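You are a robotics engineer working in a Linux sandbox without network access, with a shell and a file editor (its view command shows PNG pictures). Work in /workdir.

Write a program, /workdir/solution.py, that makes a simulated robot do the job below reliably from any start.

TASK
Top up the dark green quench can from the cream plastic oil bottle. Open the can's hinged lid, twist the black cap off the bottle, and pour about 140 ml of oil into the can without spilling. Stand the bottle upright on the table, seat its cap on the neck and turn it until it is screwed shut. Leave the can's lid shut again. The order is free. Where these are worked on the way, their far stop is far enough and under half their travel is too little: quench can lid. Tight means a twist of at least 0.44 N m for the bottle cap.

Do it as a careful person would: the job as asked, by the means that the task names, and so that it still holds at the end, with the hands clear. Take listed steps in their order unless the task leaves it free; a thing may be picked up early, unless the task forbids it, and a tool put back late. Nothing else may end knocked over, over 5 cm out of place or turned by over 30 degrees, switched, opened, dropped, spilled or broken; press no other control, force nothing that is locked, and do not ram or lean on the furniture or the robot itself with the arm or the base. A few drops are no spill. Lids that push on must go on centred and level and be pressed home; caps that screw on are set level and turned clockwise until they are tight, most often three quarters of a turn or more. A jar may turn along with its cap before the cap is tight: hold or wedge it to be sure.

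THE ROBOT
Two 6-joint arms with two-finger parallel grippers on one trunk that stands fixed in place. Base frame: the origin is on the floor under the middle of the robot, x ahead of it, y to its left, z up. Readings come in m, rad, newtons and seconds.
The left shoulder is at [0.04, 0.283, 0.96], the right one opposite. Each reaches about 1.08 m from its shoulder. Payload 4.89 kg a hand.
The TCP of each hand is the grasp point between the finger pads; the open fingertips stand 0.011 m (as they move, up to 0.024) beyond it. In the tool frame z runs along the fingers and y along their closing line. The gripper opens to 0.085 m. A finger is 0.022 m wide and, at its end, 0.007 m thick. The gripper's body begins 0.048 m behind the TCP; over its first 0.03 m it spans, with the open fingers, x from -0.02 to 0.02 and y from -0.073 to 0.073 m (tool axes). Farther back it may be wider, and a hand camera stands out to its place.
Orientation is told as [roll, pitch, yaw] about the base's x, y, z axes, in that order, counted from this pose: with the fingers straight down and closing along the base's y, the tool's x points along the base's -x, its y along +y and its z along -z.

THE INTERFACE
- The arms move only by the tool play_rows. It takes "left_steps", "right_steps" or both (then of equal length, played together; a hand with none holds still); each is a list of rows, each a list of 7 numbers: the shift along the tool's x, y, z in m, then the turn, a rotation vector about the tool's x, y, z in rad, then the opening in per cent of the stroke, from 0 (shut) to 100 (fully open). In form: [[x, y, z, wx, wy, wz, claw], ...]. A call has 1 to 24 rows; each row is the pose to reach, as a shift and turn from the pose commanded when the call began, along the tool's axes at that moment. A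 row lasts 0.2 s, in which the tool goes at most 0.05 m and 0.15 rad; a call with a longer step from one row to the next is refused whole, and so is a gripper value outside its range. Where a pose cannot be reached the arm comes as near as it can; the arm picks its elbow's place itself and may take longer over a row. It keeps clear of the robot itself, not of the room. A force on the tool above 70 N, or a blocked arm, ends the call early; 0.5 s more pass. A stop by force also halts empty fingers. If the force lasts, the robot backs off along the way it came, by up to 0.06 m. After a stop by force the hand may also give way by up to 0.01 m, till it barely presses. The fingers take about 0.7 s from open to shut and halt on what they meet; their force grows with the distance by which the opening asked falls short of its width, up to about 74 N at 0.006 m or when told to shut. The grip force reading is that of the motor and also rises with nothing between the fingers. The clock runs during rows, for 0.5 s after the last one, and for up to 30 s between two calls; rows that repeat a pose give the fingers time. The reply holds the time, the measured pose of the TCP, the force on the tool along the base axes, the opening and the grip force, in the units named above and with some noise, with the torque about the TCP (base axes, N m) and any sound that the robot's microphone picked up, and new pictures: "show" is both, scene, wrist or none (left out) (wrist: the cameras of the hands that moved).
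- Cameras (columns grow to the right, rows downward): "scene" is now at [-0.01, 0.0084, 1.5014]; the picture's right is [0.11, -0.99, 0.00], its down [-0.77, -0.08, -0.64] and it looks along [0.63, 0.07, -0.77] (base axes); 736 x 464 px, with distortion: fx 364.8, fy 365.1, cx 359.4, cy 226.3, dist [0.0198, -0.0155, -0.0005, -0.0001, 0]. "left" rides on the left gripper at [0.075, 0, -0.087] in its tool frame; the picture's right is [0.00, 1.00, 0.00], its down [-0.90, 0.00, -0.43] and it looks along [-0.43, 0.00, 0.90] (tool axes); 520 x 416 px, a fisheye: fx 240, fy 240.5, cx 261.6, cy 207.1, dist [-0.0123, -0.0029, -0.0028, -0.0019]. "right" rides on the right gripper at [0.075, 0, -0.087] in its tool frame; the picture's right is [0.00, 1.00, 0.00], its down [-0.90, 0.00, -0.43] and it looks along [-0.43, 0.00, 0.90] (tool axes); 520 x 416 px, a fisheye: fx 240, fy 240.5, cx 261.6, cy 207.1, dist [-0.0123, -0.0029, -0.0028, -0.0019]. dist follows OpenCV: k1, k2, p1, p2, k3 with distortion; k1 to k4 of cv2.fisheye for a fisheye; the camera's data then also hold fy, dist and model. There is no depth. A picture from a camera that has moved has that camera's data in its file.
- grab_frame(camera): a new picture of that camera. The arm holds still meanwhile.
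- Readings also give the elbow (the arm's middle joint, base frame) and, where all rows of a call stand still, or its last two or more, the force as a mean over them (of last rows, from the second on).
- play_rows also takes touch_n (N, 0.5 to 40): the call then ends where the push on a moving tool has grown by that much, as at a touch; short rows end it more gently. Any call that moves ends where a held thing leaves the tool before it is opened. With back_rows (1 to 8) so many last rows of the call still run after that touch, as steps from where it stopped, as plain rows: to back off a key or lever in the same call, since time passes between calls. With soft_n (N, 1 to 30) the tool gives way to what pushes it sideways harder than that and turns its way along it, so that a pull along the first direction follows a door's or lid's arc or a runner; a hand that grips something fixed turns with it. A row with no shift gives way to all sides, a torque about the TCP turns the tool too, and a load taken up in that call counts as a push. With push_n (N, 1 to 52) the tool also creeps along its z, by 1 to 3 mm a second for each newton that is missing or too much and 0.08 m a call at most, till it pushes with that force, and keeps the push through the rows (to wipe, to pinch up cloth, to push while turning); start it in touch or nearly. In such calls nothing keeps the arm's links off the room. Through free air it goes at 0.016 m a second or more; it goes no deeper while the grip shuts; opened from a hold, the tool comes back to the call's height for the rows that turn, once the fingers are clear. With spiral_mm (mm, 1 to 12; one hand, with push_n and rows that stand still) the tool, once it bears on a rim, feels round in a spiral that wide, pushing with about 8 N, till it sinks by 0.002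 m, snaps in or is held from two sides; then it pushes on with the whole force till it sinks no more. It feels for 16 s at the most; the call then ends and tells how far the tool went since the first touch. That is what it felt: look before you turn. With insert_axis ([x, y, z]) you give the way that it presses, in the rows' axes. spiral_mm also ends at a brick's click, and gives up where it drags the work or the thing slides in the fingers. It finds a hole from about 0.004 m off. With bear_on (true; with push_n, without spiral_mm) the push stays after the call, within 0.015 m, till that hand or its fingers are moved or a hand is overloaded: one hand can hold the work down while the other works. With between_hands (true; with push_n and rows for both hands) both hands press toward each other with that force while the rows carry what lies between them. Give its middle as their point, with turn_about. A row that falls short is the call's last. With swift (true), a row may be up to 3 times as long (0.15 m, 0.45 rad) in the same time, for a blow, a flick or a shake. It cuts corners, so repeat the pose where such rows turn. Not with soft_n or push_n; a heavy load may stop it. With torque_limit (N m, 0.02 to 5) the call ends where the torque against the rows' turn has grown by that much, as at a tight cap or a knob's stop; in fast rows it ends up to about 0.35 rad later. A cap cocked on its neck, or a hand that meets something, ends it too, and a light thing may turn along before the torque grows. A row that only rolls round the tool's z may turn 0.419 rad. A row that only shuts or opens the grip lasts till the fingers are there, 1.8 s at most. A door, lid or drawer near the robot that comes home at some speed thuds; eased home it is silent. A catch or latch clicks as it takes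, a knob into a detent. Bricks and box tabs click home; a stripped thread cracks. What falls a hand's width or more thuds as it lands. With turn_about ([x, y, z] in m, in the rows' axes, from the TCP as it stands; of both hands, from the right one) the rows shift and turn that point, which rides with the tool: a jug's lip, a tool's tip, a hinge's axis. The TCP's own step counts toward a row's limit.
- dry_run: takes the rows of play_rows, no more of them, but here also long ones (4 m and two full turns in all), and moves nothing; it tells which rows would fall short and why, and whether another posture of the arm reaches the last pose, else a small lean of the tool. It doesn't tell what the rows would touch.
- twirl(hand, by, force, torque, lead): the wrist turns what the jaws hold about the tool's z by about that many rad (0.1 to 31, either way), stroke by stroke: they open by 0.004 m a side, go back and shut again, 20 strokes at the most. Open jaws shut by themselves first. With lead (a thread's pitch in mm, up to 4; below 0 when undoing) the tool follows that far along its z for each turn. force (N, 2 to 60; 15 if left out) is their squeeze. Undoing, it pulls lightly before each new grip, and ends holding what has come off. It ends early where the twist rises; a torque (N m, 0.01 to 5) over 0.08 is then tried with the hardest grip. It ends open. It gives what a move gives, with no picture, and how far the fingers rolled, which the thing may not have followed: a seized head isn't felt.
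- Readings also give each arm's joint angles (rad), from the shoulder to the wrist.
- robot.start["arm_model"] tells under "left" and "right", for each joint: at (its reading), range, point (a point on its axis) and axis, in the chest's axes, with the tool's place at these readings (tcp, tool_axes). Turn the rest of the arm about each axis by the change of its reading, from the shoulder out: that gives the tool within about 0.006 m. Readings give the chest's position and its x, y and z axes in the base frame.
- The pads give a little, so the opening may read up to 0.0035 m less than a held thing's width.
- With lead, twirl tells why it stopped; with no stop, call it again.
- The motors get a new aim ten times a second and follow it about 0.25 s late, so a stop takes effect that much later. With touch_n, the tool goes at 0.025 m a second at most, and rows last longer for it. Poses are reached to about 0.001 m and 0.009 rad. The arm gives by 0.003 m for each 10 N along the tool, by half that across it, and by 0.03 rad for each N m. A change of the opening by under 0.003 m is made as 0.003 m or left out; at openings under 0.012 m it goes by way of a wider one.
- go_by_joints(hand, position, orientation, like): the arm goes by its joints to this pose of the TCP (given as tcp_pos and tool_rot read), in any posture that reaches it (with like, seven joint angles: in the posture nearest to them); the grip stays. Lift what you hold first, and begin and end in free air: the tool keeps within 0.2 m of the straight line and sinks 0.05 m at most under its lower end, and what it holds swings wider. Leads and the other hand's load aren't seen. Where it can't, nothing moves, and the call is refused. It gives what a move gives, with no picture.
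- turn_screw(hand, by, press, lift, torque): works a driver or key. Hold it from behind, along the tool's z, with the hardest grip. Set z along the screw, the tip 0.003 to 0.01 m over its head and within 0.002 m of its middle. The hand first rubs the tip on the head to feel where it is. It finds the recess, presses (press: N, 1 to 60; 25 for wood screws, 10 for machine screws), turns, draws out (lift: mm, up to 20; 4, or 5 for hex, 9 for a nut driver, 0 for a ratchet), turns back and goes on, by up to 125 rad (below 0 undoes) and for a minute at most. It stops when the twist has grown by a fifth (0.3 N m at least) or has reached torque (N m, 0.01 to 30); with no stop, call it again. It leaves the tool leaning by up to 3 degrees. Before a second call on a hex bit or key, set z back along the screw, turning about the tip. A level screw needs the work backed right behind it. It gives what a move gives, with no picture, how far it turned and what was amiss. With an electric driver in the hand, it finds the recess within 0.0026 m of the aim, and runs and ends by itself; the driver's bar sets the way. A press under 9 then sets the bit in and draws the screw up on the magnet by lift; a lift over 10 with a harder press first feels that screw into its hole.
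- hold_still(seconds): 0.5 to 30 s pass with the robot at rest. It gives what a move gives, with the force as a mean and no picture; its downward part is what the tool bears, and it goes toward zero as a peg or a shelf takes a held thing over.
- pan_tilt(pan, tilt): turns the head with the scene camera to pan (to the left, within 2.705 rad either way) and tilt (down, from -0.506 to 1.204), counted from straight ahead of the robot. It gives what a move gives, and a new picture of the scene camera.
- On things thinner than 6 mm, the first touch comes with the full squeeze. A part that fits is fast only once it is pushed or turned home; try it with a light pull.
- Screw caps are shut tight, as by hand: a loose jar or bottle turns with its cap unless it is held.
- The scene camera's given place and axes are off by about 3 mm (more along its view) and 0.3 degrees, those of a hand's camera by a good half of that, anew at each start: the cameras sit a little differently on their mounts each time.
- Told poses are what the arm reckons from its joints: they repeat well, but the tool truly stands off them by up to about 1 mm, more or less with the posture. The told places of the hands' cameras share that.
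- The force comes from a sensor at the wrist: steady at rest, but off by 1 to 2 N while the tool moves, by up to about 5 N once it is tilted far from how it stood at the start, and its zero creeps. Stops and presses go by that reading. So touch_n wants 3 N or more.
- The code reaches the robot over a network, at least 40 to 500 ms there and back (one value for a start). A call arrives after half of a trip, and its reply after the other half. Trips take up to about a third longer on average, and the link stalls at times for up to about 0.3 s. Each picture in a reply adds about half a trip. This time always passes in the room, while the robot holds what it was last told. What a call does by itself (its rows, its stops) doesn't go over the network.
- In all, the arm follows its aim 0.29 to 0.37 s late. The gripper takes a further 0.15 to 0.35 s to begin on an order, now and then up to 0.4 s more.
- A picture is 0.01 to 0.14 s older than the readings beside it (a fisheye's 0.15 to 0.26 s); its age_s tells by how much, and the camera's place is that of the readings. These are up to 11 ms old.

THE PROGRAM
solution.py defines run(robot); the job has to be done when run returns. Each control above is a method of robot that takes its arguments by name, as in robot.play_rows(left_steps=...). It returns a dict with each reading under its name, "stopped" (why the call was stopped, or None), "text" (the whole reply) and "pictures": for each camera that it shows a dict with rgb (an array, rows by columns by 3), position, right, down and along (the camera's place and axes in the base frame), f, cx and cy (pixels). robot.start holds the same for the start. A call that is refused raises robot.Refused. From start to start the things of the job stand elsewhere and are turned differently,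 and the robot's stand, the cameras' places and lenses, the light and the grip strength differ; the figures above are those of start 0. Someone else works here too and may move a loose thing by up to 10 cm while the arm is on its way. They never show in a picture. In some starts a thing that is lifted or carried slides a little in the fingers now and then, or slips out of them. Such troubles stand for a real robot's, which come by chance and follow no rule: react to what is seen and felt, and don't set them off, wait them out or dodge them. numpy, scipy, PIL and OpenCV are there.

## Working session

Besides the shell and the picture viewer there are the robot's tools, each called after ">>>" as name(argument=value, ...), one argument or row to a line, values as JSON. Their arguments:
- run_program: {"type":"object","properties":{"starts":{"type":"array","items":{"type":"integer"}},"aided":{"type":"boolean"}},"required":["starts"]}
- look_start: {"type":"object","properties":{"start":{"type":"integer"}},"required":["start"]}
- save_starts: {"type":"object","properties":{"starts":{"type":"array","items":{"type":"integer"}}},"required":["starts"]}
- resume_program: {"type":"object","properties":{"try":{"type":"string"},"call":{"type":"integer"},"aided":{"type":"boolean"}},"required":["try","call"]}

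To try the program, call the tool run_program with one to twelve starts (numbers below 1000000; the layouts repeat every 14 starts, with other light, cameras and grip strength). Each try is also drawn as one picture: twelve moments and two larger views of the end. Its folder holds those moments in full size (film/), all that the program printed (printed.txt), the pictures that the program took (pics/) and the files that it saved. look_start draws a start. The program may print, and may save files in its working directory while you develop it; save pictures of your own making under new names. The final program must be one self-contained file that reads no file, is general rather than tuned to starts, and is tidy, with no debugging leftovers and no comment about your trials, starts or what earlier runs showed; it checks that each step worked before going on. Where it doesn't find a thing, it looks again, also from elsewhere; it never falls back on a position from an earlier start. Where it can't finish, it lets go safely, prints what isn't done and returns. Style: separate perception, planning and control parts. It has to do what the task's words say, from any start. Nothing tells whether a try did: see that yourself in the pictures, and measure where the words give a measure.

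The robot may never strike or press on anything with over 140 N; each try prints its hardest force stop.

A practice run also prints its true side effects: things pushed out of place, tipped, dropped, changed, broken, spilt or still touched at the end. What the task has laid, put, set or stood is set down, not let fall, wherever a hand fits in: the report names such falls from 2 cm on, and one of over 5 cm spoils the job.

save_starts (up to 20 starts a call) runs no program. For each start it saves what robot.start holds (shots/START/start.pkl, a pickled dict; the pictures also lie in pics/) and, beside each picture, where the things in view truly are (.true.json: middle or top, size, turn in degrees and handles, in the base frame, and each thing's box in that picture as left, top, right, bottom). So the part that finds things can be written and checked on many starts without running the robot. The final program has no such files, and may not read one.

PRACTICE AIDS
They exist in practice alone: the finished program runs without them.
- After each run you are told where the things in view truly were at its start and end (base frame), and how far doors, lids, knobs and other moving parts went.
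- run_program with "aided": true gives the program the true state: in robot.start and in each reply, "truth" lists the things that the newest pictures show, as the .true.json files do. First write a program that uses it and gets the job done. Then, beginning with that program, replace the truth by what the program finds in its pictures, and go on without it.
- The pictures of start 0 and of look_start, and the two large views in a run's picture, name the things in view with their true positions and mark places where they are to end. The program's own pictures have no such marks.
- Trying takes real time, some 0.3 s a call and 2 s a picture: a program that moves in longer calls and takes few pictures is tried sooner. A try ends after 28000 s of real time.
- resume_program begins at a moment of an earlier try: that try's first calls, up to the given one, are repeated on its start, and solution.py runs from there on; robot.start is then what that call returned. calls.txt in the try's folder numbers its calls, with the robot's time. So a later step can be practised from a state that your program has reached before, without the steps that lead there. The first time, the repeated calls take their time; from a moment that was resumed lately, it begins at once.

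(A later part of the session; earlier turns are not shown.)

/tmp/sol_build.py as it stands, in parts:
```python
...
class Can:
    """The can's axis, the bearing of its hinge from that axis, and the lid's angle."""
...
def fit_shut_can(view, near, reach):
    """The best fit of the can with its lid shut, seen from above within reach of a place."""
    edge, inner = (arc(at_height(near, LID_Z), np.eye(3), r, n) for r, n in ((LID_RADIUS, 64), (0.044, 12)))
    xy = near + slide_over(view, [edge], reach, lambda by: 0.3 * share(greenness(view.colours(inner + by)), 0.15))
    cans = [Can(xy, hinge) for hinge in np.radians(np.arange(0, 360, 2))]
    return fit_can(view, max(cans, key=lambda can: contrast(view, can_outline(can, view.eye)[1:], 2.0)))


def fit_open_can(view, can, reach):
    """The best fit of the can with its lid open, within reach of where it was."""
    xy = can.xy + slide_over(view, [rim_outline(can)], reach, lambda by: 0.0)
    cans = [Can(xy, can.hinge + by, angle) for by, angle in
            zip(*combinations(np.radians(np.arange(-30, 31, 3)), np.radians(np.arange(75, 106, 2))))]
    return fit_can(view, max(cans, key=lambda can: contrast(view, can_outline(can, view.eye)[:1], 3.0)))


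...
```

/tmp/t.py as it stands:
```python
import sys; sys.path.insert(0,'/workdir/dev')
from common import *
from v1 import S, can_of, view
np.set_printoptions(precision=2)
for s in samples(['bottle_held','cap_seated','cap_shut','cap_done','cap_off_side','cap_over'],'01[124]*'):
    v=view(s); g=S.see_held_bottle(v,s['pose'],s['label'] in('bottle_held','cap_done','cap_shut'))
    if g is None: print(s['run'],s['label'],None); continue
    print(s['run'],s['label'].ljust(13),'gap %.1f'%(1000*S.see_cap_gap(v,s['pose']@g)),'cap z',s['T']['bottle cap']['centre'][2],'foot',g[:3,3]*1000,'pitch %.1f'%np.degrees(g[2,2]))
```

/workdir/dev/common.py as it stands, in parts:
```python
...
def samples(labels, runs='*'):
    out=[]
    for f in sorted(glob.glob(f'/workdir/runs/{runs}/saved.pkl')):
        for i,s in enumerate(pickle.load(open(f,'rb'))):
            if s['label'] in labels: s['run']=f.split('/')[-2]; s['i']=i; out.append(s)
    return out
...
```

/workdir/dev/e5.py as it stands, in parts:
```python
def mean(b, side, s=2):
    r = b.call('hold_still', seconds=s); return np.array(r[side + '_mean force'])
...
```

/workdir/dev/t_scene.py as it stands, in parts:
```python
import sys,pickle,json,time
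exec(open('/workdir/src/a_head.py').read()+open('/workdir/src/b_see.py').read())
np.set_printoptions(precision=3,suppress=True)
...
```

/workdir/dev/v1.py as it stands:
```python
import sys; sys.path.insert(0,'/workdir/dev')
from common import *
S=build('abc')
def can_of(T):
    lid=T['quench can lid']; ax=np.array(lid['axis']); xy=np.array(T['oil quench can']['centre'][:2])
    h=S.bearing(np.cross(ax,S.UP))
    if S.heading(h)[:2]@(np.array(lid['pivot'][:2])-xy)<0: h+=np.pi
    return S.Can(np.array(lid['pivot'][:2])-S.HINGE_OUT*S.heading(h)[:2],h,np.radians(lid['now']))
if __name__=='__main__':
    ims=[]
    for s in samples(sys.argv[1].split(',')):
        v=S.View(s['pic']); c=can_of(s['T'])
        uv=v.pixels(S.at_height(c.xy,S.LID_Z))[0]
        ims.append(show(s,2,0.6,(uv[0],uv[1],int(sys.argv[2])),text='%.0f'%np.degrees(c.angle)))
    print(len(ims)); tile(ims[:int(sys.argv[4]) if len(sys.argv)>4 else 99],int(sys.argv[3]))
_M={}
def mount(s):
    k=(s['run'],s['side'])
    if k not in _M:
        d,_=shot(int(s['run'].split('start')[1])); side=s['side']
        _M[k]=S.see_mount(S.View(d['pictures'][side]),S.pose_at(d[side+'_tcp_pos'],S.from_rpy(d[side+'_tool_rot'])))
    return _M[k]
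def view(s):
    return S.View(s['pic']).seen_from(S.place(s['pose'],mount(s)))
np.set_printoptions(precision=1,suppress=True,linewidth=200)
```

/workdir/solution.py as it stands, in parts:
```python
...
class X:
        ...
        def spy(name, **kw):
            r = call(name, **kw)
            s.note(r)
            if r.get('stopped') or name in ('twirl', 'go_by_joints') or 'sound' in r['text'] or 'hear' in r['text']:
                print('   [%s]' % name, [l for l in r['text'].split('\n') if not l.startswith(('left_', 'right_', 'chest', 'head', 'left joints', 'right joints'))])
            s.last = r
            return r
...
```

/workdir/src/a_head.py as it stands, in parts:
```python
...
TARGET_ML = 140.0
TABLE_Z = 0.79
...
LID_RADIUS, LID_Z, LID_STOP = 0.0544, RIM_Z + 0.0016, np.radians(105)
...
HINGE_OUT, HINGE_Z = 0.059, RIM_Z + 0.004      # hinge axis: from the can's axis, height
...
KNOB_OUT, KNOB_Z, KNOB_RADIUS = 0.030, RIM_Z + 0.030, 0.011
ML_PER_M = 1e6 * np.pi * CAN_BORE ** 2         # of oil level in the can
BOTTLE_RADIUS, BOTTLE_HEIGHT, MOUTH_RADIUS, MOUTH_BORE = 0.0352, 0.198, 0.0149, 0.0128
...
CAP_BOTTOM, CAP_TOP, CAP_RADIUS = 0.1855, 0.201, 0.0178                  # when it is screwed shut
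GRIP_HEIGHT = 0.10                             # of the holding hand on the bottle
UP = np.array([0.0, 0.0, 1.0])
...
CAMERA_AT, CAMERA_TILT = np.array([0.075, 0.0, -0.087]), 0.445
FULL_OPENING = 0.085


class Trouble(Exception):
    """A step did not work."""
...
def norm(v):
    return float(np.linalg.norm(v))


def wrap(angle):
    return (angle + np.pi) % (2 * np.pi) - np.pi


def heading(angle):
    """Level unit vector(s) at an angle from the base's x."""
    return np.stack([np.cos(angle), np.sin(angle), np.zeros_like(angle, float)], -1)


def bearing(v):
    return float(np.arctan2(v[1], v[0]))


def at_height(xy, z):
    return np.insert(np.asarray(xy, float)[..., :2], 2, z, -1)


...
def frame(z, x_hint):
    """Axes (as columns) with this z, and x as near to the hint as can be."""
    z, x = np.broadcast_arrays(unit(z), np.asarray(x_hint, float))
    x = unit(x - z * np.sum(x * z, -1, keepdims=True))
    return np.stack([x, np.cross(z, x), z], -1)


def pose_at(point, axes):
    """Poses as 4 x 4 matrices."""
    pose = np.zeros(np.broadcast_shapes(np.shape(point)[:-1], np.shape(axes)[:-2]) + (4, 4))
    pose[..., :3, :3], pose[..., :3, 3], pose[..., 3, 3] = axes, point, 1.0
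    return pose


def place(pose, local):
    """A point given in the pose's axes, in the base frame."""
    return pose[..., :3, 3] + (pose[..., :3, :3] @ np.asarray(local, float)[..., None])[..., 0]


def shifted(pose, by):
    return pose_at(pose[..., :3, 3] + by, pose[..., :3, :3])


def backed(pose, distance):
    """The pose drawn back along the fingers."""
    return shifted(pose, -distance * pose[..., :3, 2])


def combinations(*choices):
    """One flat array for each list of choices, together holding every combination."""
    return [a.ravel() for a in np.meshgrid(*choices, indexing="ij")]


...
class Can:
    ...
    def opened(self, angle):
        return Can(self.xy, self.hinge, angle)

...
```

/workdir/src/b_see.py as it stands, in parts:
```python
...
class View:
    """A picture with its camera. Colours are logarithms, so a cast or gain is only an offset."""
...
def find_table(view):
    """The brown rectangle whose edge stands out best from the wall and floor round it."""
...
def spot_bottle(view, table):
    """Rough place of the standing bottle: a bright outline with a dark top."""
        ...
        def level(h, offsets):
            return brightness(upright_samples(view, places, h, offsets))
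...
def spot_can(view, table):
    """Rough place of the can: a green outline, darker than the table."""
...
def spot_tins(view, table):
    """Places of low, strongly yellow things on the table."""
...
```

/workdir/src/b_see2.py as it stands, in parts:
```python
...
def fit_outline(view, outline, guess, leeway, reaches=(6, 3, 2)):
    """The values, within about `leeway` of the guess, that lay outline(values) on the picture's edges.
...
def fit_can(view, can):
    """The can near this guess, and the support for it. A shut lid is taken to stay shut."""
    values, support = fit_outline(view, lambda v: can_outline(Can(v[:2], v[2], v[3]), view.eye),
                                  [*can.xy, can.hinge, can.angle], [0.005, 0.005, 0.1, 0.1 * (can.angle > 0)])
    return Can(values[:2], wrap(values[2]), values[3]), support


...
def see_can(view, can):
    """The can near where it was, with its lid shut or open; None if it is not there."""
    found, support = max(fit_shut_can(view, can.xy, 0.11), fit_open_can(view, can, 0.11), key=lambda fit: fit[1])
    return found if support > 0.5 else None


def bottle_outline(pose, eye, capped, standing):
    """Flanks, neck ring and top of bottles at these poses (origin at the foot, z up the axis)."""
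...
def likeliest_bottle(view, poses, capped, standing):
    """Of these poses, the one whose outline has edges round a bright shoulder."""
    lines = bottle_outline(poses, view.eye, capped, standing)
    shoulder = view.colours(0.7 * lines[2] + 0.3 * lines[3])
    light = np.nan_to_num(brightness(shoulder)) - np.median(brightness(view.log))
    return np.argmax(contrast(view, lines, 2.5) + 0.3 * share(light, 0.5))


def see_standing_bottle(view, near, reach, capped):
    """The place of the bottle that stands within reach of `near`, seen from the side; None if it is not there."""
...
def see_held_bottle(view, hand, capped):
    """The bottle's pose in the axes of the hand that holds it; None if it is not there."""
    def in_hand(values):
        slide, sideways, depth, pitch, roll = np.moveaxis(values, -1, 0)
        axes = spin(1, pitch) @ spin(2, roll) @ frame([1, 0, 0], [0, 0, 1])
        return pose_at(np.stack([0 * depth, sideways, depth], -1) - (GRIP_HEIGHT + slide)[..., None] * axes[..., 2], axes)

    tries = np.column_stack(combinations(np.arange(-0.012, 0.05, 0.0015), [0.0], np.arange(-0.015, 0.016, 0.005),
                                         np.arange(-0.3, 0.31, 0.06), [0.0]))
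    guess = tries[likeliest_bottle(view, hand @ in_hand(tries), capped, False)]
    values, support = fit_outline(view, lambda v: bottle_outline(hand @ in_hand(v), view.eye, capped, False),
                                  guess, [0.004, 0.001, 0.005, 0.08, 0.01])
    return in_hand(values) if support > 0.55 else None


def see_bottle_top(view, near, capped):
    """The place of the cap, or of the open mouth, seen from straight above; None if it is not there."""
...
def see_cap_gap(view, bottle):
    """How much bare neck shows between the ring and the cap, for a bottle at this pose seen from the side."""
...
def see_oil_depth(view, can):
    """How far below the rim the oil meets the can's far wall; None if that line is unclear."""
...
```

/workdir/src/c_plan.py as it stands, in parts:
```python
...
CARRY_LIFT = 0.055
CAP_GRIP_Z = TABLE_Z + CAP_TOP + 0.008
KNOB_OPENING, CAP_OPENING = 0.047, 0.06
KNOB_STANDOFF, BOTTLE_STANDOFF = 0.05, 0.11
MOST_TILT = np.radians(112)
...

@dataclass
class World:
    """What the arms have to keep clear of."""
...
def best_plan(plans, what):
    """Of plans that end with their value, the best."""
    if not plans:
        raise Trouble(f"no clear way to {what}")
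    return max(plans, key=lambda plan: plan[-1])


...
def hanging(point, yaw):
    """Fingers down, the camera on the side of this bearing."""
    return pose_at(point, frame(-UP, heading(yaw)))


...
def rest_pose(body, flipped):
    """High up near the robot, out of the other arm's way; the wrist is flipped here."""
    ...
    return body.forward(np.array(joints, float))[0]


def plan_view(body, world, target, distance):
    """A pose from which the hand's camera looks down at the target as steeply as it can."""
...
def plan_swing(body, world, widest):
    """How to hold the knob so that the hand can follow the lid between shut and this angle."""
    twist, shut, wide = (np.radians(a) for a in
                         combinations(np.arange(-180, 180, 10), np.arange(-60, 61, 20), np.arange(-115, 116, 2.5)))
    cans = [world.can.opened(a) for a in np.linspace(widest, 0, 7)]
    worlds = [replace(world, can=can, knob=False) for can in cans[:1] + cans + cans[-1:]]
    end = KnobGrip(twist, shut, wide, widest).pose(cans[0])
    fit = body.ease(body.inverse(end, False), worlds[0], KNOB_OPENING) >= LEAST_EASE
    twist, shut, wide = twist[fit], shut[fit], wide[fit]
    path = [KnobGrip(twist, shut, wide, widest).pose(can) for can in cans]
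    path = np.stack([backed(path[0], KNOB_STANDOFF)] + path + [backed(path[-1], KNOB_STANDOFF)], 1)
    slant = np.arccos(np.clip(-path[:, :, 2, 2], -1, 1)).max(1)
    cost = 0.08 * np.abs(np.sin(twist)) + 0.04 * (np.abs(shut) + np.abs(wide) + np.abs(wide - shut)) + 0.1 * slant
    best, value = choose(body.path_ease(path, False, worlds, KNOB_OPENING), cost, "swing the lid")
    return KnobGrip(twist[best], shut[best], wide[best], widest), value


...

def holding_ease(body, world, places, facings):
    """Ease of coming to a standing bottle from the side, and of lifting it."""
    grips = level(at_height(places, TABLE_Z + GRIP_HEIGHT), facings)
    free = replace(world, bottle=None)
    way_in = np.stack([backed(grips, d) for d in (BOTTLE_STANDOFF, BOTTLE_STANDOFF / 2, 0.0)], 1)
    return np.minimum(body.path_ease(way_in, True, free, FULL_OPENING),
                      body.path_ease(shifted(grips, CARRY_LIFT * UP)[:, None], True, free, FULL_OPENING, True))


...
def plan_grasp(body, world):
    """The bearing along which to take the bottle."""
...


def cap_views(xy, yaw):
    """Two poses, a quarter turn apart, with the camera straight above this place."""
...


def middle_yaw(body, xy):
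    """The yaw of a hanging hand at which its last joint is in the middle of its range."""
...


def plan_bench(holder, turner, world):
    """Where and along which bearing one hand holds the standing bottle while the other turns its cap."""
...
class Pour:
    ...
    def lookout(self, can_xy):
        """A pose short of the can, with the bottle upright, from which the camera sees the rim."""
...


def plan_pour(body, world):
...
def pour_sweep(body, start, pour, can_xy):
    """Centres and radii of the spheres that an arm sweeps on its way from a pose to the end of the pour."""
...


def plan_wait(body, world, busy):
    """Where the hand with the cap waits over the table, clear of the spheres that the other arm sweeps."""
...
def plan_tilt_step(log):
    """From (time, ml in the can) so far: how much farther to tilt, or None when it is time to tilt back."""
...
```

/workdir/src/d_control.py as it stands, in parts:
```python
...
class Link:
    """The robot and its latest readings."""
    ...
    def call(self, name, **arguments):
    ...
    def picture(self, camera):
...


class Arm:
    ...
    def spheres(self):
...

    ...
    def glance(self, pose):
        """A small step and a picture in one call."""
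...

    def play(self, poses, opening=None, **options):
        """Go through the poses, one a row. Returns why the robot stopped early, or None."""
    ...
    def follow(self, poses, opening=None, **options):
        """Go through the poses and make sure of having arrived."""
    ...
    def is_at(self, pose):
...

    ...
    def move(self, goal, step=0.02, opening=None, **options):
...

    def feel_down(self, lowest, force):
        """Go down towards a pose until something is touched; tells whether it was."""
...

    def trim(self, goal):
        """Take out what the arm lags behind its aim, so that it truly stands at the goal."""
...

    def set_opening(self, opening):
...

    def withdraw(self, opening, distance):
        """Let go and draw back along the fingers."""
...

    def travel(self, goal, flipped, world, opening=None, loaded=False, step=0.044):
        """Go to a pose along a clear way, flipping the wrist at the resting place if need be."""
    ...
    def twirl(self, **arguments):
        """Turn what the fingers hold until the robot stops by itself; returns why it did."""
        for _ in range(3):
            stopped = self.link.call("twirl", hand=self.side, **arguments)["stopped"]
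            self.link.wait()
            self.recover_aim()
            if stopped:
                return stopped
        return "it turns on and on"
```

```bash
cd /workdir; cat > /tmp/t2.py <<'E'
import sys; sys.path.insert(0,'/workdir/dev')
from common import *
from v1 import S, can_of, view
for s in samples(['lid_top','open_top','open_top_after','lookout','knob_standoff'],'01[124]*'):
    v=view(s); c=can_of(s['T']); t=time.time()
    a,sa=S.fit_shut_can(v,c.xy+.01,.11); b,sb=S.fit_open_can(v,S.Can(c.xy+.01,c.hinge),.11)
    f=a if c.angle<.1 else b
    print(s['run'],s['label'].ljust(15),'true %3.0f'%np.degrees(c.angle),'shut %.2f open %.2f'%(sa,sb),(f.xy-c.xy)*1000,'hinge %.1f angle %.1f'%(np.degrees(S.wrap(f.hinge-c.hinge)),np.degrees(f.angle-c.angle)),'t %.1f'%(time.time()-t))
E
sleep 5; python /tmp/t2.py | sort -k2,2 -k4,4 -s
```

```text
011_start1 knob_standoff   true  -0 shut 0.86 open 0.25 [-0.4  0.1] hinge 0.0 angle 0.0 t 0.9
012_start0 knob_standoff   true  -0 shut 0.91 open 0.25 [0.7 0. ] hinge 0.3 angle 0.0 t 0.8
012_start2 knob_standoff   true  -0 shut 0.85 open 0.37 [-0.6 -0.1] hinge -0.0 angle 0.0 t 0.7
012_start3 knob_standoff   true  -0 shut 0.79 open 0.24 [-0.7 -0.6] hinge -0.1 angle 0.0 t 0.9
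012_start4 knob_standoff   true  -0 shut 0.79 open 0.32 [-0.8 -0.1] hinge 0.0 angle 0.0 t 0.9
012_start5 knob_standoff   true  -0 shut 0.91 open 0.32 [-0.2  0.1] hinge -0.2 angle 0.0 t 0.8
012_start6 knob_standoff   true  -0 shut 0.57 open 0.22 [-0.1  0.9] hinge -1.1 angle 0.0 t 0.8
012_start7 knob_standoff   true  -0 shut 0.85 open 0.27 [1.2 0. ] hinge -0.4 angle 0.0 t 0.9
012_start8 knob_standoff   true  -0 shut 0.84 open 0.32 [ 0.7 -1.1] hinge -0.1 angle 0.0 t 0.8
014_start12 knob_standoff   true  -0 shut 0.84 open 0.41 [-0.1  0.1] hinge 0.2 angle 0.0 t 0.8
014_start12 knob_standoff   true  -0 shut 0.87 open 0.36 [0.3 0.3] hinge 0.2 angle 0.0 t 0.7
014_start12 knob_standoff   true  -0 shut 0.83 open 0.38 [0.2 0.4] hinge 0.0 angle 0.0 t 0.8
014_start12 knob_standoff   true  -0 shut 0.82 open 0.32 [ 0.1 -0.1] hinge 0.3 angle 0.0 t 0.8
014_start12 knob_standoff   true  -0 shut 0.86 open 0.31 [-0.2  0.3] hinge 0.2 angle 0.0 t 0.7
014_start9 knob_standoff   true  -0 shut 0.82 open 0.24 [0.3 0.8] hinge -0.2 angle 0.0 t 0.8
014_start9 knob_standoff   true  -0 shut 0.87 open 0.26 [0.1 0.6] hinge -0.2 angle 0.0 t 0.8
014_start9 knob_standoff   true  -0 shut 0.81 open 0.25 [-0.1  0.5] hinge -0.5 angle 0.0 t 0.8
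014_start9 knob_standoff   true  -0 shut 0.81 open 0.22 [0.6 0.7] hinge 0.0 angle 0.0 t 0.8
014_start9 knob_standoff   true  -0 shut 0.80 open 0.25 [0.2 0.4] hinge -0.1 angle 0.0 t 0.8
014_start9 knob_standoff   true  83 shut 0.24 open 0.20 [-57.8  97.3] hinge -15.0 angle 12.0 t 0.8
014_start12 knob_standoff   true  84 shut 0.42 open 0.26 [-30.9 -14. ] hinge -32.5 angle 0.4 t 0.8
014_start12 knob_standoff   true  90 shut 0.43 open 0.36 [-29.3  -9.1] hinge 30.5 angle 2.7 t 0.8
014_start9 knob_standoff   true  90 shut 0.28 open 0.27 [-99.1 -33.6] hinge 20.7 angle -2.4 t 0.8
014_start12 knob_standoff   true  96 shut 0.39 open 0.32 [-29.9  -4.3] hinge 28.8 angle 3.1 t 0.8
014_start9 knob_standoff   true  97 shut 0.26 open 0.22 [-94.7 -22.8] hinge 10.0 angle -11.4 t 0.8
012_start7 knob_standoff   true  98 shut 0.43 open 0.52 [5.  1.2] hinge -0.4 angle -1.6 t 0.7
014_start12 knob_standoff   true  98 shut 0.48 open 0.28 [-27.    3.2] hinge 12.8 angle -2.0 t 0.8
014_start9 knob_standoff   true  99 shut 0.31 open 0.21 [-95.5 -15.3] hinge 6.9 angle -2.3 t 0.8
011_start1 knob_standoff   true 105 shut 0.52 open 0.62 [-0.  -1.8] hinge 0.4 angle -0.9 t 0.8
012_start0 knob_standoff   true 105 shut 0.49 open 0.59 [ 1.5 -1.6] hinge 0.2 angle -0.1 t 0.7
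012_start2 knob_standoff   true 105 shut 0.50 open 0.57 [-2.7  1.6] hinge 0.5 angle -1.7 t 0.9
012_start4 knob_standoff   true 105 shut 0.42 open 0.28 [ 54.5 -16. ] hinge 28.1 angle -7.0 t 0.9
012_start6 knob_standoff   true 105 shut 0.36 open 0.65 [-0.3  1.4] hinge -0.6 angle 0.4 t 0.8
012_start8 knob_standoff   true 105 shut 0.40 open 0.46 [-1.4 -5. ] hinge 14.8 angle -5.9 t 0.8
011_start1 lid_top         true  -0 shut 0.97 open 0.41 [-0.4 -0. ] hinge -0.1 angle 0.0 t 0.9
012_start0 lid_top         true  -0 shut 0.99 open 0.26 [-0.1 -0.2] hinge 0.3 angle 0.0 t 0.9
012_start2 lid_top         true  -0 shut 0.99 open 0.18 [ 0.5 -0.4] hinge 0.1 angle 0.0 t 0.7
012_start3 lid_top         true  -0 shut 1.00 open 0.28 [-0.4 -0.8] hinge -0.1 angle 0.0 t 0.8
012_start4 lid_top         true  -0 shut 0.88 open 0.28 [-0.7 -0.8] hinge -0.2 angle 0.0 t 0.8
012_start5 lid_top         true  -0 shut 0.90 open 0.49 [-0.9  0.4] hinge -0.5 angle 0.0 t 0.9
012_start6 lid_top         true  -0 shut 0.99 open 0.31 [-0.8  0.4] hinge -0.8 angle 0.0 t 0.8
012_start7 lid_top         true  -0 shut 0.96 open 0.24 [ 0.7 -1. ] hinge -0.3 angle 0.0 t 0.8
012_start8 lid_top         true  -0 shut 0.96 open 0.25 [ 0.2 -0.8] hinge -0.0 angle 0.0 t 0.8
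014_start12 lid_top         true  -0 shut 0.99 open 0.27 [ 0.4 -0.4] hinge 0.1 angle 0.0 t 0.8
014_start9 lid_top         true  -0 shut 1.00 open 0.26 [1.5 0.9] hinge -0.1 angle 0.0 t 0.8
012_start7 lookout         true  98 shut 0.41 open 0.90 [ 1.2 -0.3] hinge -0.3 angle -0.0 t 0.8
012_start7 lookout         true  98 shut 0.37 open 0.82 [ 3.8 -0.4] hinge 1.1 angle -0.5 t 0.8
011_start1 lookout         true 105 shut 0.43 open 0.80 [-0.1 -2.5] hinge 1.8 angle 0.6 t 0.8
011_start1 lookout         true 105 shut 0.29 open 0.83 [-0.4 -1.9] hinge 1.1 angle 0.4 t 0.8
012_start0 lookout         true 105 shut 0.46 open 0.84 [ 1.5 -2.3] hinge 1.5 angle 0.2 t 0.8
012_start0 lookout         true 105 shut 0.45 open 0.83 [ 0.8 -2.1] hinge 1.4 angle 0.1 t 0.8
012_start2 lookout         true 105 shut 0.33 open 0.47 [1.8 2. ] hinge 11.8 angle -19.9 t 0.8
012_start2 lookout         true 105 shut 0.35 open 0.41 [1.9 3.5] hinge 11.9 angle -19.9 t 0.9
012_start3 lookout         true 105 shut 0.28 open 0.73 [ 0.3 -2.1] hinge 1.7 angle 0.3 t 0.7
012_start3 lookout         true 105 shut 0.44 open 0.78 [ 2.1 -1.8] hinge 1.5 angle -0.2 t 0.8
012_start4 lookout         true 105 shut 0.33 open 0.67 [4.9 0.7] hinge 2.7 angle 1.6 t 0.8
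012_start4 lookout         true 105 shut 0.36 open 0.59 [4.1 2.3] hinge 1.9 angle 1.2 t 0.8
012_start5 lookout         true 105 shut 0.38 open 0.88 [ 2.1 -2.4] hinge 0.1 angle -0.5 t 0.8
012_start5 lookout         true 105 shut 0.35 open 0.87 [ 1.4 -2.5] hinge 0.3 angle -0.4 t 0.9
012_start6 lookout         true 105 shut 0.38 open 0.78 [-0.1 -2.8] hinge 2.1 angle 1.5 t 0.9
012_start6 lookout         true 105 shut 0.40 open 0.75 [-0.5 -2.7] hinge 2.1 angle 1.7 t 1.0
012_start8 lookout         true 105 shut 0.41 open 0.88 [ 2.7 -1.9] hinge -0.6 angle -0.4 t 0.7
012_start8 lookout         true 105 shut 0.35 open 0.92 [ 2.5 -2.1] hinge -0.4 angle -0.4 t 0.7
012_start7 open_top        true  98 shut 0.28 open 0.75 [ 1.6 -0.2] hinge -0.3 angle -0.5 t 0.8
011_start1 open_top        true 105 shut 0.39 open 0.87 [-0.3  0. ] hinge 0.1 angle 0.7 t 0.8
012_start0 open_top        true 105 shut 0.40 open 0.87 [ 0.1 -0.7] hinge 0.1 angle 0.3 t 0.8
012_start2 open_top        true 105 shut 0.36 open 0.60 [-1.4  0.1] hinge -0.4 angle -2.1 t 0.8
012_start3 open_top        true 105 shut 0.31 open 0.83 [ 0.2 -0.6] hinge -0.2 angle 0.0 t 0.9
012_start4 open_top        true 105 shut 0.33 open 0.60 [1.6 2. ] hinge 1.1 angle -3.0 t 0.8
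012_start5 open_top        true 105 shut 0.35 open 0.86 [-1.   0.4] hinge -0.0 angle 0.7 t 0.8
012_start6 open_top        true 105 shut 0.36 open 0.88 [-0.6  0.3] hinge -0.2 angle 0.3 t 0.8
012_start8 open_top        true 105 shut 0.36 open 0.89 [-0.6 -1.1] hinge 0.4 angle 0.3 t 0.8
012_start7 open_top_after  true  98 shut 0.34 open 0.69 [ 1.7 -0. ] hinge -0.3 angle -0.4 t 0.7
011_start1 open_top_after  true 105 shut 0.47 open 0.91 [-0.6  0.2] hinge 0.2 angle 0.6 t 0.8
012_start0 open_top_after  true 105 shut 0.33 open 0.88 [ 0.2 -0.5] hinge 0.1 angle 0.2 t 0.9
012_start2 open_top_after  true 105 shut 0.41 open 0.70 [-0.2  1. ] hinge 1.7 angle -1.6 t 0.9
012_start3 open_top_after  true 105 shut 0.36 open 0.87 [ 0.1 -0.3] hinge -0.2 angle 0.2 t 0.8
012_start4 open_top_after  true 105 shut 0.30 open 0.59 [1.4 2.5] hinge 0.6 angle -2.9 t 0.8
012_start6 open_top_after  true 105 shut 0.29 open 0.87 [-0.5  0.2] hinge -0.3 angle 0.3 t 1.0
012_start8 open_top_after  true 105 shut 0.28 open 0.90 [-0.5 -1.1] hinge 0.4 angle 0.3 t 0.8
```

```bash
cd /workdir; cat > /tmp/sub.py <<'E'
def sub(path, pairs):
    s=open(path).read()
    for a,b in pairs:
        assert s.count(a)==1,(path,a,s.count(a))
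        s=s.replace(a,b)
    open(path,'w').write(s)
E
cp /tmp/sub.py dev/sub.py
python - <<'E'
import sys; sys.path.insert(0,'dev')
from sub import sub
sub('src/b_see2.py',[
("""    tries = np.column_stack(combinations(np.arange(-0.012, 0.05, 0.0015), [0.0], np.arange(-0.015, 0.016, 0.005),
                                         np.arange(-0.3, 0.31, 0.06), [0.0]))
    guess = tries[likeliest_bottle(view, hand @ in_hand(tries), capped, False)]
    values, support = fit_outline(view, lambda v: bottle_outline(hand @ in_hand(v), view.eye, capped, False),
                                  guess, [0.004, 0.001, 0.005, 0.08, 0.01])
    return in_hand(values) if support > 0.55 else None
""","""    def fit(depths, pitches):
        tries = np.column_stack(combinations(np.arange(-0.012, 0.075, 0.0015), [0.0], depths, pitches, [0.0]))
        guess = tries[likeliest_bottle(view, hand @ in_hand(tries), capped, False)]
        return fit_outline(view, lambda v: bottle_outline(hand @ in_hand(v), view.eye, capped, False),
                           guess, [0.004, 0.001, 0.005, 0.08, 0.01])

    values, support = fit([-0.004, 0.0, 0.004], [0.0])
    if support < 0.8:
        askew, better = fit(np.arange(-0.015, 0.016, 0.005), np.arange(-0.3, 0.31, 0.06))
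        values, support = (askew, better) if better > support + 0.1 else (values, support)
    return in_hand(values) if support > 0.55 else None
""")])
sub('src/c_plan.py',[
('''def holding_ease(''','''def plan_closing(body, world):
    return plan_swing(body, world, world.can.angle)


def holding_ease('''),
('''@dataclass
class Pour:''','''def plan_handling(holder, turner, world):
    """The bench (place and bearing) and the bearing of the first grasp, if this holder can also pour."""
    xy, facing, value = plan_bench(holder, turner, world)
    grasp, ease = (facing, 1.0) if norm(xy - world.bottle) == 0.0 else plan_grasp(holder, world)
    return (xy, facing), grasp, value + ease + plan_pour(holder, world)[1]


def standing_hand(xy, facing, grip):
    """The pose of a hand with the bottle at `grip` in its axes, when that stands upright on the table."""
    return pose_at(at_height(xy, TABLE_Z), frame(UP, heading(facing))) @ np.linalg.inv(grip)


@dataclass
class Pour:'''),
])
sub('src/a_head.py',[
("FULL_OPENING = 0.085\n","FULL_OPENING = 0.085\n"),
])
E
cat > src/e_job.py <<'E'
# ======================================================================================
# The job. Every step starts from what is seen and felt, so it can be run again after trouble.
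# ======================================================================================

MOST_SLIDE = 0.01                   # of the bottle in the fingers, before it is gripped anew
GAP_SHUT, GAP_SEATED = 0.0042, 0.009
GAUGE_TILTS = np.radians([45, 52, 59])
SHORT_ML, LEAST_FREEBOARD = 6.0, 0.005


class Station:
    """Both arms, and what is known of the table."""

    def __init__(self, robot):
        self.link, self.world = Link(robot), World()
        self.arms = [Arm(self.link, side) for side in ("left", "right")]

    def other(self, arm):
        return self.arms[arm is self.arms[0]]

    @property
    def free_arms(self):
        return [arm for arm in self.arms if not arm.holding]

    def go(self, arm, goal, flipped, **options):
        arm.travel(goal, flipped, replace(self.world, spheres=self.other(arm).spheres()), **options)

    def rest(self, keep=None):
        """Take the empty hands, except one to keep, out of the way."""
        for arm in self.free_arms:
            if arm is not keep and not arm.is_at(rest_pose(arm.body, arm.flipped)):
                self.go(arm, rest_pose(arm.body, arm.flipped), arm.flipped, opening=FULL_OPENING)

    @staticmethod
    def best_arm(arms, planner, what):
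        """The arm for which the planner finds the best plan, and that plan."""
        plans = []
        for arm in arms:
            with suppress(Trouble):
                plans.append((arm, *planner(arm)))
        return best_plan(plans, what)[:-1]

    def overviews(self):
        """Pictures of the work place, from ever more places."""
        self.rest()
        yield View(self.link.picture("scene"))
        for pan in (0.35, -0.35, 0.0):
            self.link.call("pan_tilt", pan=pan, tilt=0.75)
            yield View(self.link.picture("scene"))
        for arm in self.free_arms:
            self.rest(keep=arm)
            self.go(arm, hanging([0.5, 0.15 * arm.body.sign, 1.27], np.pi), False)
            yield arm.look()

    def spot(self, finder, what):
        for view in self.overviews():
            xy = finder(view, self.world.table)
            if xy is not None:
                self.note_tins(view)
                return xy
        raise Trouble(f"the {what} is not to be seen standing on the table")

    def note_tins(self, view):
        seen = spot_tins(view, self.world.table)
        self.world.tins = seen + [tin for tin in self.world.tins if all(norm(tin - new) > 0.11 for new in seen)]

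    def survey(self):
        world = self.world
        for view in self.overviews():
            world.table = world.table or find_table(view)
            if world.table is None:
                continue
            self.note_tins(view)
            can, bottle = spot_can(view, world.table), spot_bottle(view, world.table)
            world.can = world.can if can is None else Can(can)
            world.bottle = world.bottle if bottle is None else bottle
            if world.can is not None and world.bottle is not None:
                return
        raise Trouble("the table, the can or the bottle is not to be seen")


class LidWork:
    def __init__(self, station):
        self.station, self.world = station, station.world
        self.touched = False

    def look(self):
        """See from above where the can stands, how it is turned and how far its lid is open."""
        station, world = self.station, self.world
        for nearer in (0.0, 0.02, -0.02):
            can, up = world.can, np.sin(world.can.angle)
            target = at_height(can.xy, LID_Z) + 0.03 * up * heading(can.hinge)
            arm, pose = station.best_arm([arm for arm in station.arms if not (arm.holding and arm.flipped)],
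                                         lambda arm: plan_view(arm.body, world, target, 0.2 + 0.05 * up - nearer),
                                         "look at the can")
            station.rest(keep=arm)
            station.go(arm, pose, False)
            seen = see_can(arm.look(), can)
            if seen is None:
                world.can = Can(station.spot(spot_can, "can"), can.hinge, can.angle)
            elif seen.angle > 0 and norm(seen.xy - can.xy) < 0.004 and abs(wrap(seen.hinge - can.hinge)) < 0.06:
                world.can = can.opened(min(seen.angle, LID_STOP))
                return
            else:
                world.can = seen
                if norm(seen.xy - can.xy) < 0.04:
                    return
        raise Trouble("the can is not to be made out from above")

    def swing(self, planner, opening):
        """Take the knob and lead the lid up, or down."""
        station, world, can = self.station, self.world, self.world.can
        arm, grip = station.best_arm(station.free_arms, lambda arm: planner(arm.body, world), "swing the lid")
        station.rest(keep=arm)
        station.go(arm, backed(grip.pose(can), KNOB_STANDOFF), False, opening=KNOB_OPENING)
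        if opening:
            seen, support = fit_can(arm.look(), can)
            if support < 0.45 or norm(seen.knob - can.knob) > 0.004:
                raise Trouble("the knob is no longer where it was")
        goal = grip.widest if opening else 0.0
        try:
            arm.move(grip.pose(can), 0.005, touch_n=8)
            arm.set_opening(2 * KNOB_RADIUS - 0.0016)
            if not arm.opening + 0.0005 < arm.width < 2 * KNOB_RADIUS + 0.003:
                raise Trouble("the fingers missed the knob")
            self.touched = True
            arm.follow([grip.pose(can.opened(a)) for a in np.linspace(can.angle, goal, 41)[1:]], touch_n=18)
            world.can = can.opened(goal)
        finally:
            arm.withdraw(KNOB_OPENING, KNOB_STANDOFF)
        self.look()

    def open(self):
        self.look()
        if self.world.can.angle == 0.0:
            self.swing(plan_opening, True)
        if self.world.can.angle < np.radians(75):
            raise Trouble("the lid did not stay up")

    def shut(self):
        if not self.touched:
            return
        self.look()
        if self.world.can.angle != 0.0:
            self.swing(plan_closing, False)
        if self.world.can.angle != 0.0:
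            raise Trouble("the lid is still up")


class BottleWork:
    def __init__(self, station):
        self.station, self.world = station, station.world
        self.holder, self.turner = station.arms
        self.capped = True
        self.grip = None            # the bottle's pose in the holder's axes
        self.stand = None           # place and bearing at which it last stood in the hand
        self.bench = None           # place and bearing for the work on its cap

    @property
    def carried(self):
        return self.holder.holding and self.world.bottle is None

    @property
    def has_slid(self):
        return norm(place(self.grip, GRIP_HEIGHT * UP)) > MOST_SLIDE or abs(self.grip[2, 2]) > 0.1

    def inspect(self, view=None):
        """See how the bottle sits in the fingers."""
        for _ in range(2):
            view = view or self.holder.look()
            if not self.holder.holding:
                raise Trouble("the bottle is not in the hand")
            grip, view = see_held_bottle(view, self.holder.pose, self.capped), None
            if grip is not None:
                self.grip = grip
                return
        raise Trouble("the bottle is not to be made out in the hand")

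    def find(self):
        """With the hand out of the way, see roughly where the bottle stands."""
        if self.holder.opening == 0.0:
            self.holder.withdraw(FULL_OPENING, BOTTLE_STANDOFF)
        xy = self.station.spot(spot_bottle, "bottle")
        if self.world.bottle is None or norm(xy - self.world.bottle) > 0.015:
            self.world.bottle = xy

    def take(self):
        """Grip the standing bottle from the side, looking again as the hand comes near."""
        station, world = self.station, self.world
        if self.holder.holding:
            return
        self.find()
        holder, self.bench, facing = station.best_arm(
            station.free_arms, lambda arm: plan_handling(arm.body, station.other(arm).body, world), "handle the bottle")
        self.holder, self.turner = holder, station.other(holder)
        station.go(holder, backed(self.hold(facing), BOTTLE_STANDOFF), True, opening=FULL_OPENING)
        try:
            for leeway, standoff in ((0.025, 0.06), (0.008, 0.0)):
                planned, seen = world.bottle, see_standing_bottle(holder.look(), world.bottle, 0.12, self.capped)
                if seen is None:
                    raise Trouble("the bottle is not before the hand")
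                world.bottle = seen
                if norm(seen - planned) > leeway:
                    raise Trouble("the bottle is no longer where it was")
                holder.move(backed(self.hold(facing), standoff), 0.012)
            self.close(facing)
        except Trouble:
            holder.set_opening(FULL_OPENING)
            holder.move(pose_at(place(holder.aim, [0, 0, -0.05]), holder.aim[:3, :3]))
            raise

    def hold(self, facing):
        return level(at_height(self.world.bottle, TABLE_Z + GRIP_HEIGHT), facing)

    def close(self, facing):
        self.holder.set_opening(0.0)
        self.inspect()
        self.world.bottle = (self.holder.pose @ self.grip)[:2, 3]
        self.stand = (self.holder.aim[:2, 3], facing)

    def lift(self):
        """Have the bottle off the table, in a good grip."""
        for _ in range(4):
            self.take()
            if not self.carried:
                self.world.bottle = None
                self.holder.move(shifted(self.holder.aim, CARRY_LIFT * UP), 0.01)
            self.inspect()
            if not self.has_slid:
                return
            print("The bottle has slid in the fingers; gripping it anew.")
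            self.set_down(*self.stand)
        raise Trouble("the bottle keeps sliding in the fingers")

    def set_down(self, xy, facing):
        """Carry the bottle to a place, stand it there by touch, and grip it anew."""
        holder = self.holder
        over = shifted(standing_hand(xy, facing, self.grip), CARRY_LIFT * UP)
        if norm(over[:2, 3] - holder.aim[:2, 3]) > 0.02:
            self.station.go(holder, over, True, loaded=True, step=0.025)
        for _ in range(3):
            with suppress(Trouble):
                self.inspect()
            down = standing_hand(xy, facing, self.grip)
            holder.move(shifted(down, max(holder.aim[2, 3] - down[2, 3], 0.0) * UP), 0.01)
            if holder.feel_down(shifted(down, -0.01 * UP), 4) and holder.pose[2, 3] < down[2, 3] + 0.004:
                break
        else:
            raise Trouble("the bottle did not meet the table")
        self.world.bottle = np.array(xy)
        holder.set_opening(FULL_OPENING)
        holder.move(self.hold(facing), 0.01)
        self.close(facing)

    def to_bench(self):
        """Have the bottle standing in the hand where the other hand can work on its cap."""
        self.take()
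        xy, facing = self.bench
        if self.carried or norm(self.stand[0] - xy) > 0.04 or self.stand[1] != facing:
            if not self.carried:
                self.lift()
            self.set_down(xy, facing)

    def let_go(self):
        """Leave the bottle standing, and see that it does."""
        if self.stand is None:
            return
        if self.carried:
            self.set_down(*self.stand)
        if self.holder.holding:
            self.station.rest()
            self.holder.withdraw(FULL_OPENING, BOTTLE_STANDOFF)
            if see_standing_bottle(self.holder.look(), self.world.bottle, 0.03, self.capped) is not None:
                return
        self.find()


class CapWork:
    def __init__(self, station, bottle):
        self.station, self.world, self.bottle = station, station.world, bottle
        self.tight = True
        self.seat = None            # the turner's pose as the cap came off, counted from the bottle's place

    @property
    def turner(self):
        return self.bottle.turner

    def locate(self):
        """The place of the cap, or of the open mouth, from two views from above."""
        xy, seen = self.world.bottle, []
        for pose in cap_views(xy, middle_yaw(self.turner.body, xy)):
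            self.station.go(self.turner, pose, False)
            seen.append(see_bottle_top(self.turner.look(), xy, self.bottle.capped))
        seen = [found for found in seen if found is not None and norm(found - xy) < 0.012]
        if not seen:
            raise Trouble("the bottle's top is not to be made out")
        return np.mean(seen, 0)

    def gap(self):
        holder = self.bottle.holder
        return see_cap_gap(holder.look(), holder.pose @ self.bottle.grip)

    def take_hold(self):
        """Grip the cap on the bottle from above; returns its place."""
        turner = self.turner
        xy = self.locate()
        top = hanging(at_height(xy, CAP_GRIP_Z), middle_yaw(turner.body, xy))
        turner.move(shifted(top, 0.045 * UP), opening=CAP_OPENING)
        turner.move(top, 0.005, touch_n=8)
        turner.trim(top)
        turner.set_opening(0.0)
        if abs(turner.width - 2 * CAP_RADIUS) > 0.003:
            raise Trouble("the fingers missed the cap")
        return xy

    def let_go(self):
        self.turner.withdraw(CAP_OPENING, max(CAP_GRIP_Z + 0.055 - self.turner.aim[2, 3], 0.0))

    def unscrew(self):
        if not self.bottle.capped:
            return
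        self.bottle.to_bench()
        turner = self.turner
        try:
            xy = self.take_hold()
            self.tight = False
            stopped = turner.twirl(by=-8.0, force=40, torque=2.0, lead=-3.0)
            if "come off" not in stopped:
                raise Trouble(f"the cap did not come off ({stopped})")
            self.seat = shifted(turner.aim, -at_height(xy, 0.0))
            turner.move(shifted(turner.aim, 0.045 * UP), 0.008)
        except Trouble:
            self.let_go()
            raise
        finally:
            self.bottle.capped = self.gap() < 0.0135
        if self.bottle.capped:
            self.let_go()
            raise Trouble("the cap stayed on the neck")

    def put_on(self):
        """Lower the held cap on to the neck until it sits."""
        turner = self.turner
        if not turner.holding:
            raise Trouble("the cap is not in the hand")
        seat = shifted(self.seat, at_height(self.locate(), 0.0))
        turner.move(shifted(seat, 0.045 * UP))
        turner.move(shifted(seat, 0.015 * UP), 0.01)
        turner.trim(shifted(seat, 0.015 * UP))
        turner.feel_down(shifted(turner.aim, -0.028 * UP), 5)
        if self.gap() > GAP_SEATED:
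            turner.play([turner.aim] * 2, push_n=8, spiral_mm=5)
        if self.gap() > GAP_SEATED:
            turner.move(shifted(turner.aim, 0.045 * UP), 0.008)
            raise Trouble("the cap did not go on to the neck")
        self.bottle.capped = True

    def screw_on(self):
        if self.tight:
            return
        self.bottle.to_bench()
        try:
            if self.bottle.capped:
                self.take_hold()
            else:
                self.put_on()
            stopped = self.turner.twirl(by=8.0, force=30, torque=0.8, lead=3.0)
        finally:
            if self.bottle.capped:
                self.let_go()
        if "torque asked" not in stopped:
            raise Trouble(f"the cap did not get tight ({stopped})")
        if self.gap() > GAP_SHUT:
            self.unscrew()
            raise Trouble("the cap had jammed short of home")
        self.tight = True


class PourWork:
    def __init__(self, station, lid, bottle):
        self.station, self.world, self.lid, self.bottle = station, station.world, lid, bottle
        self.first_depth, self.poured = None, 0.0
        self.way, self.tilt, self.farthest = None, 0.0, 0.0
        self.can_in_doubt = False

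    def pose(self, tilt):
        return self.way.pose(self.world.can.xy, tilt, place(self.bottle.grip, BOTTLE_HEIGHT * UP))

    def approach(self):
        """Bring the upright bottle beside the can, with the other hand out of the way."""
        station, world, bottle = self.station, self.world, self.bottle
        if self.can_in_doubt:
            bottle.to_bench()
            self.lid.look()
            self.can_in_doubt = False
        bottle.take()
        holder, turner = bottle.holder, bottle.turner
        self.way, _ = plan_pour(holder.body, world)
        if not bottle.carried:
            busy = pour_sweep(holder.body, shifted(holder.aim, CARRY_LIFT * UP), self.way, world.can.xy)
            station.go(turner, plan_wait(turner.body, world, busy), False)
        bottle.lift()
        station.go(holder, self.way.lookout(world.can.xy), True, loaded=True, step=0.025)
        view = holder.look()
        self.can_in_doubt = norm(fit_open_can(view, world.can, 0.11)[0].xy - world.can.xy) > 0.012
        if self.can_in_doubt:
            raise Trouble("the can is no longer where it was")
        self.check_grip(view)
        holder.move(self.pose(0.0))

    def check_grip(self, view):
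        self.bottle.inspect(view)
        if self.bottle.has_slid:
            raise Trouble("the bottle has slid in the fingers")

    def tilt_to(self, tilt):
        tilts = np.linspace(self.tilt, tilt, int(abs(tilt - self.tilt) / np.radians(4)) + 2)[1:]
        self.tilt = max(self.tilt, tilt)
        self.bottle.holder.follow([self.pose(t) for t in tilts])
        self.tilt = tilt

    def gauge(self):
        """With no oil running, measure the level in the can."""
        depths = []
        for tilt in GAUGE_TILTS:
            self.tilt_to(tilt)
            view = self.bottle.holder.look()
            self.check_grip(view)
            depths.append(see_oil_depth(view, self.world.can))
        depths = [depth for depth in depths if depth is not None]
        if len(depths) < 2:
            self.can_in_doubt = True
            raise Trouble("the oil's level is not to be made out")
        self.first_depth = self.first_depth or np.median(depths)
        self.poured = (self.first_depth - np.median(depths)) * ML_PER_M

    def dose(self):
        """Tilt on step by step while watching the level, and tilt back in time."""
        holder, log, misses = self.bottle.holder, [], 0
        self.tilt_to(max(self.tilt, self.farthest - np.radians(3)))
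        step = 0.0
        while step is not None:
            if self.tilt + step > MOST_TILT:
                raise Trouble("the bottle gives no more oil")
            self.farthest = self.tilt = self.tilt + step
            view = holder.glance(self.pose(self.tilt))
            now, depth = self.station.link.readings["time_s"], see_oil_depth(view, self.world.can)
            misses = 0 if depth is not None else misses + 1
            if misses > 1 or (depth is not None and depth < LEAST_FREEBOARD):
                raise Trouble("the oil's level is out of sight or too near the rim")
            if misses:
                step = 0.0
                continue
            self.poured = max(self.poured, (self.first_depth - depth) * ML_PER_M)
            log.append((now, self.poured))
            step = plan_tilt_step(log)
            if step is not None:
                self.check_grip(view)
        self.tilt_to(GAUGE_TILTS[0])

    def pour(self):
        self.approach()
        try:
            self.gauge()
            for _ in range(3):
                if self.poured > TARGET_ML - SHORT_ML:
                    return
                self.dose()
                self.gauge()
            raise Trouble(f"only {self.poured:.0f} ml are in the can")
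        finally:
            self.tilt_to(0.0)
            self.bottle.holder.move(self.way.lookout(self.world.can.xy))


def attempt(name, step, tries):
    for _ in range(tries):
        try:
            step()
            return True
        except Trouble as trouble:
            print(f"Trouble while trying to {name}: {trouble}.")
    return False


def run(robot):
    station = Station(robot)
    lid, bottle = LidWork(station), BottleWork(station)
    cap, oil = CapWork(station, bottle), PourWork(station, lid, bottle)
    filling = [("find the can and the bottle", station.survey, 2), ("open the lid", lid.open, 4),
               ("take the cap off", cap.unscrew, 6), ("pour the oil", oil.pour, 8)]
    tidying = [("screw the cap shut", cap.screw_on, 6), ("leave the bottle standing", bottle.let_go, 3),
               ("shut the lid", lid.shut, 4), ("draw the hands clear", station.rest, 2)]
    undone = [name for name, _, _ in dropwhile(lambda step: attempt(*step), filling)]
    undone += [step[0] for step in tidying if not attempt(*step)]
    print(f"Poured about {oil.poured:.0f} ml.", "Not done: " + "; ".join(undone) + "." if undone else "The job is done.")
E
python - <<'E'
import sys; sys.path.insert(0,'/workdir/dev')
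from sub import sub
sub('/workdir/src/d_control.py',[('''        return "it turns on and on"


''','''        return "it turns on and on"


''')])
E
cat > dev/spy.py <<'E'


# ---- development only ----
import pickle, functools, traceback, time as _time
np.set_printoptions(precision=1, suppress=True, linewidth=200)
SAVED, TRUTH, CLOCK, LAST = [], {}, [0.0, 0], {}
def _note(r):
    t = r.get('truth') or []
    for x in (t['things'] if isinstance(t, dict) else t): TRUTH[x['name']] = x
    if 'time_s' in r: CLOCK[0] = r['time_s']
def _log(*a): print('   #%d %.0fs' % (CLOCK[1], CLOCK[0]), *a)
_call = Link.call
def _spy(self, name, **kw):
    r = _call(self, name, **kw); CLOCK[1] += 1; _note(r)
    lines = [l for l in r['text'].split('\n') if not l.startswith(('left_', 'right_', 'chest', 'head', 'left joints', 'right joints', 'time_s'))]
    if lines and name != 'grab_frame' and (r.get('stopped') or name == 'twirl' or 'hear' in r['text'] or 'spiral_mm' in kw): _log('[%s]' % name, lines)
    if name == 'play_rows':
        for s in ('left', 'right'):
            if norm(r[s + '_ft_force']) > 10: _log('FORCE', s, np.array(r[s + '_ft_force']))
    if name == 'grab_frame' and kw['camera'] == 'scene': SAVED.append(dict(label='scene', pic=r['pictures']['scene'], T=dict(TRUTH), side='scene', call=CLOCK[1]))
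    return r
Link.call = _spy
_view_of = Arm.view_of
def _view(self, picture):
    v = _view_of(self, picture)
    label = '/'.join(f.name for f in traceback.extract_stack()[-5:-1] if f.name not in ('look', 'glance', 'wrapped', 'attempt', '<lambda>'))
    SAVED.append(dict(label=label, pic=picture, T=dict(TRUTH), pose=self.pose, side=self.side, width=self.width, mount=self.mount, call=CLOCK[1], time=CLOCK[0])); LAST['arm'] = self
    return v
Arm.view_of = _view
def _true(name): return np.array(TRUTH[name]['centre']) if name in TRUTH else np.full(3, np.nan)
def _true_can():
    if 'quench can lid' not in TRUTH or 'oil quench can' not in TRUTH: return Can([np.nan] * 2)
    lid = TRUTH['quench can lid']; h = bearing(np.cross(lid['axis'], UP))
    if heading(h)[:2] @ (np.array(lid['pivot'][:2]) - _true('oil quench can')[:2]) < 0: h += np.pi
    return Can(np.array(lid['pivot'][:2]) - HINGE_OUT * heading(h)[:2], h, np.radians(lid['now']))
def _watch(name, tell):
    f = globals()[name]
    def wrapped(*a):
        r = f(*a); _log(name, 'NONE' if r is None else tell(r, *a)); return r
    globals()[name] = wrapped
_B = 'quenching oil bottle'
_watch('see_can', lambda r, *a: (str(1000 * (r.xy - _true_can().xy)), 'hinge %.1f angle %.1f true %.1f' % tuple(np.degrees([wrap(r.hinge - _true_can().hinge), r.angle, _true_can().angle]))))
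_watch('spot_bottle', lambda r, *a: '%s at %s' % (1000 * (r - _true(_B)[:2]), 1000 * r))
_watch('spot_can', lambda r, *a: '%s at %s' % (1000 * (r - _true_can().xy), 1000 * r))
_watch('see_standing_bottle', lambda r, *a: 1000 * (r - _true(_B)[:2]))
_watch('see_bottle_top', lambda r, *a: '%s cap in hand %s tilt %s' % (1000 * (r - _true(_B)[:2]), 1000 * place(np.linalg.inv(LAST['arm'].pose), _true('bottle cap')), TRUTH.get('bottle cap', {}).get('tilt')))
_watch('see_held_bottle', lambda r, v, hand, c: 'grip %s pitch %.1f err %s' % (1000 * place(r, GRIP_HEIGHT * UP), np.degrees(r[2, 2]), 1000 * (place(hand @ r, .099 * UP) - _true(_B))))
_watch('see_cap_gap', lambda r, *a: '%.1f cap %s' % (1000 * r, 1000 * (_true('bottle cap') - _true(_B))))
_watch('see_oil_depth', lambda r, *a: '%.2f' % (1000 * r))
_watch('plan_tilt_step', lambda r, log: 'ml %.0f step %.2f' % (log[-1][1], np.degrees(r)))
_attempt = attempt
def attempt(name, *a): _log('==', name); return _attempt(name, *a)
_run = run
def run(robot):
    _note(robot.start)
    try: _run(robot)
    finally: pickle.dump(SAVED, open('spy.pkl', 'wb'))
E
cat > mk.sh <<'E'
#!/bin/bash
cd /workdir; cat src/a_head.py src/b_see.py src/b_see2.py src/c_plan.py src/d_control.py src/e_job.py > solution.py
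[ "$1" = spy ] && cat dev/spy.py >> solution.py
python -c "import ast;ast.parse(open('solution.py').read())"; python -m pyflakes solution.py 2>/dev/null | head; wc -l solution.py
E
chmod +x mk.sh; ./mk.sh spy; python -c "import solution"; python /tmp/t.py | awk '{print $2,$(NF-2),$NF}' | sort -k3 -n | sed -n '1,3p;58,70p'
```

```text
1794 solution.py
bottle_held 4.12] -1.2
cap_done ] -1.2
cap_done 2.95] -1.1
```

```bash
cd /workdir; python - <<'E'
import sys; sys.path.insert(0,'/workdir/dev')
from sub import sub
sub('/workdir/src/e_job.py',[("""        station.go(holder, backed(self.hold(facing), BOTTLE_STANDOFF), True, opening=FULL_OPENING)
        try:""","""        outside = backed(self.hold(facing), BOTTLE_STANDOFF)
        station.go(holder, outside, True, opening=FULL_OPENING)
        try:"""),
("""            holder.move(pose_at(place(holder.aim, [0, 0, -0.05]), holder.aim[:3, :3]))
""","""            holder.move(outside)
""")])
E
./mk.sh spy; python /tmp/t.py | awk '{print $NF, $0}' | sort -n | sed -n '1,2p;53,70p'
```

```text
1795 solution.py
-1.2 012_start8 bottle_held   gap 2.0 cap z 0.984 foot [-99.46   1.14   4.12] pitch -1.2
-1.2 012_start8 cap_done      gap 1.8 cap z 0.984 foot [-99.77   0.69   3.9 ] pitch -1.2
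0.6 012_start0 cap_shut      gap 2.2 cap z 0.984 foot [-99.99  -0.33   0.  ] pitch 0.6
0.6 012_start3 cap_shut      gap 3.4 cap z 0.984 foot [-100.64    0.13   -0.2 ] pitch 0.6
0.6 012_start4 bottle_held   gap 2.0 cap z 0.984 foot [-100.09    0.08    0.71] pitch 0.6
0.8 012_start0 cap_done      gap 2.0 cap z 0.984 foot [-99.92  -0.65  -0.25] pitch 0.8
```

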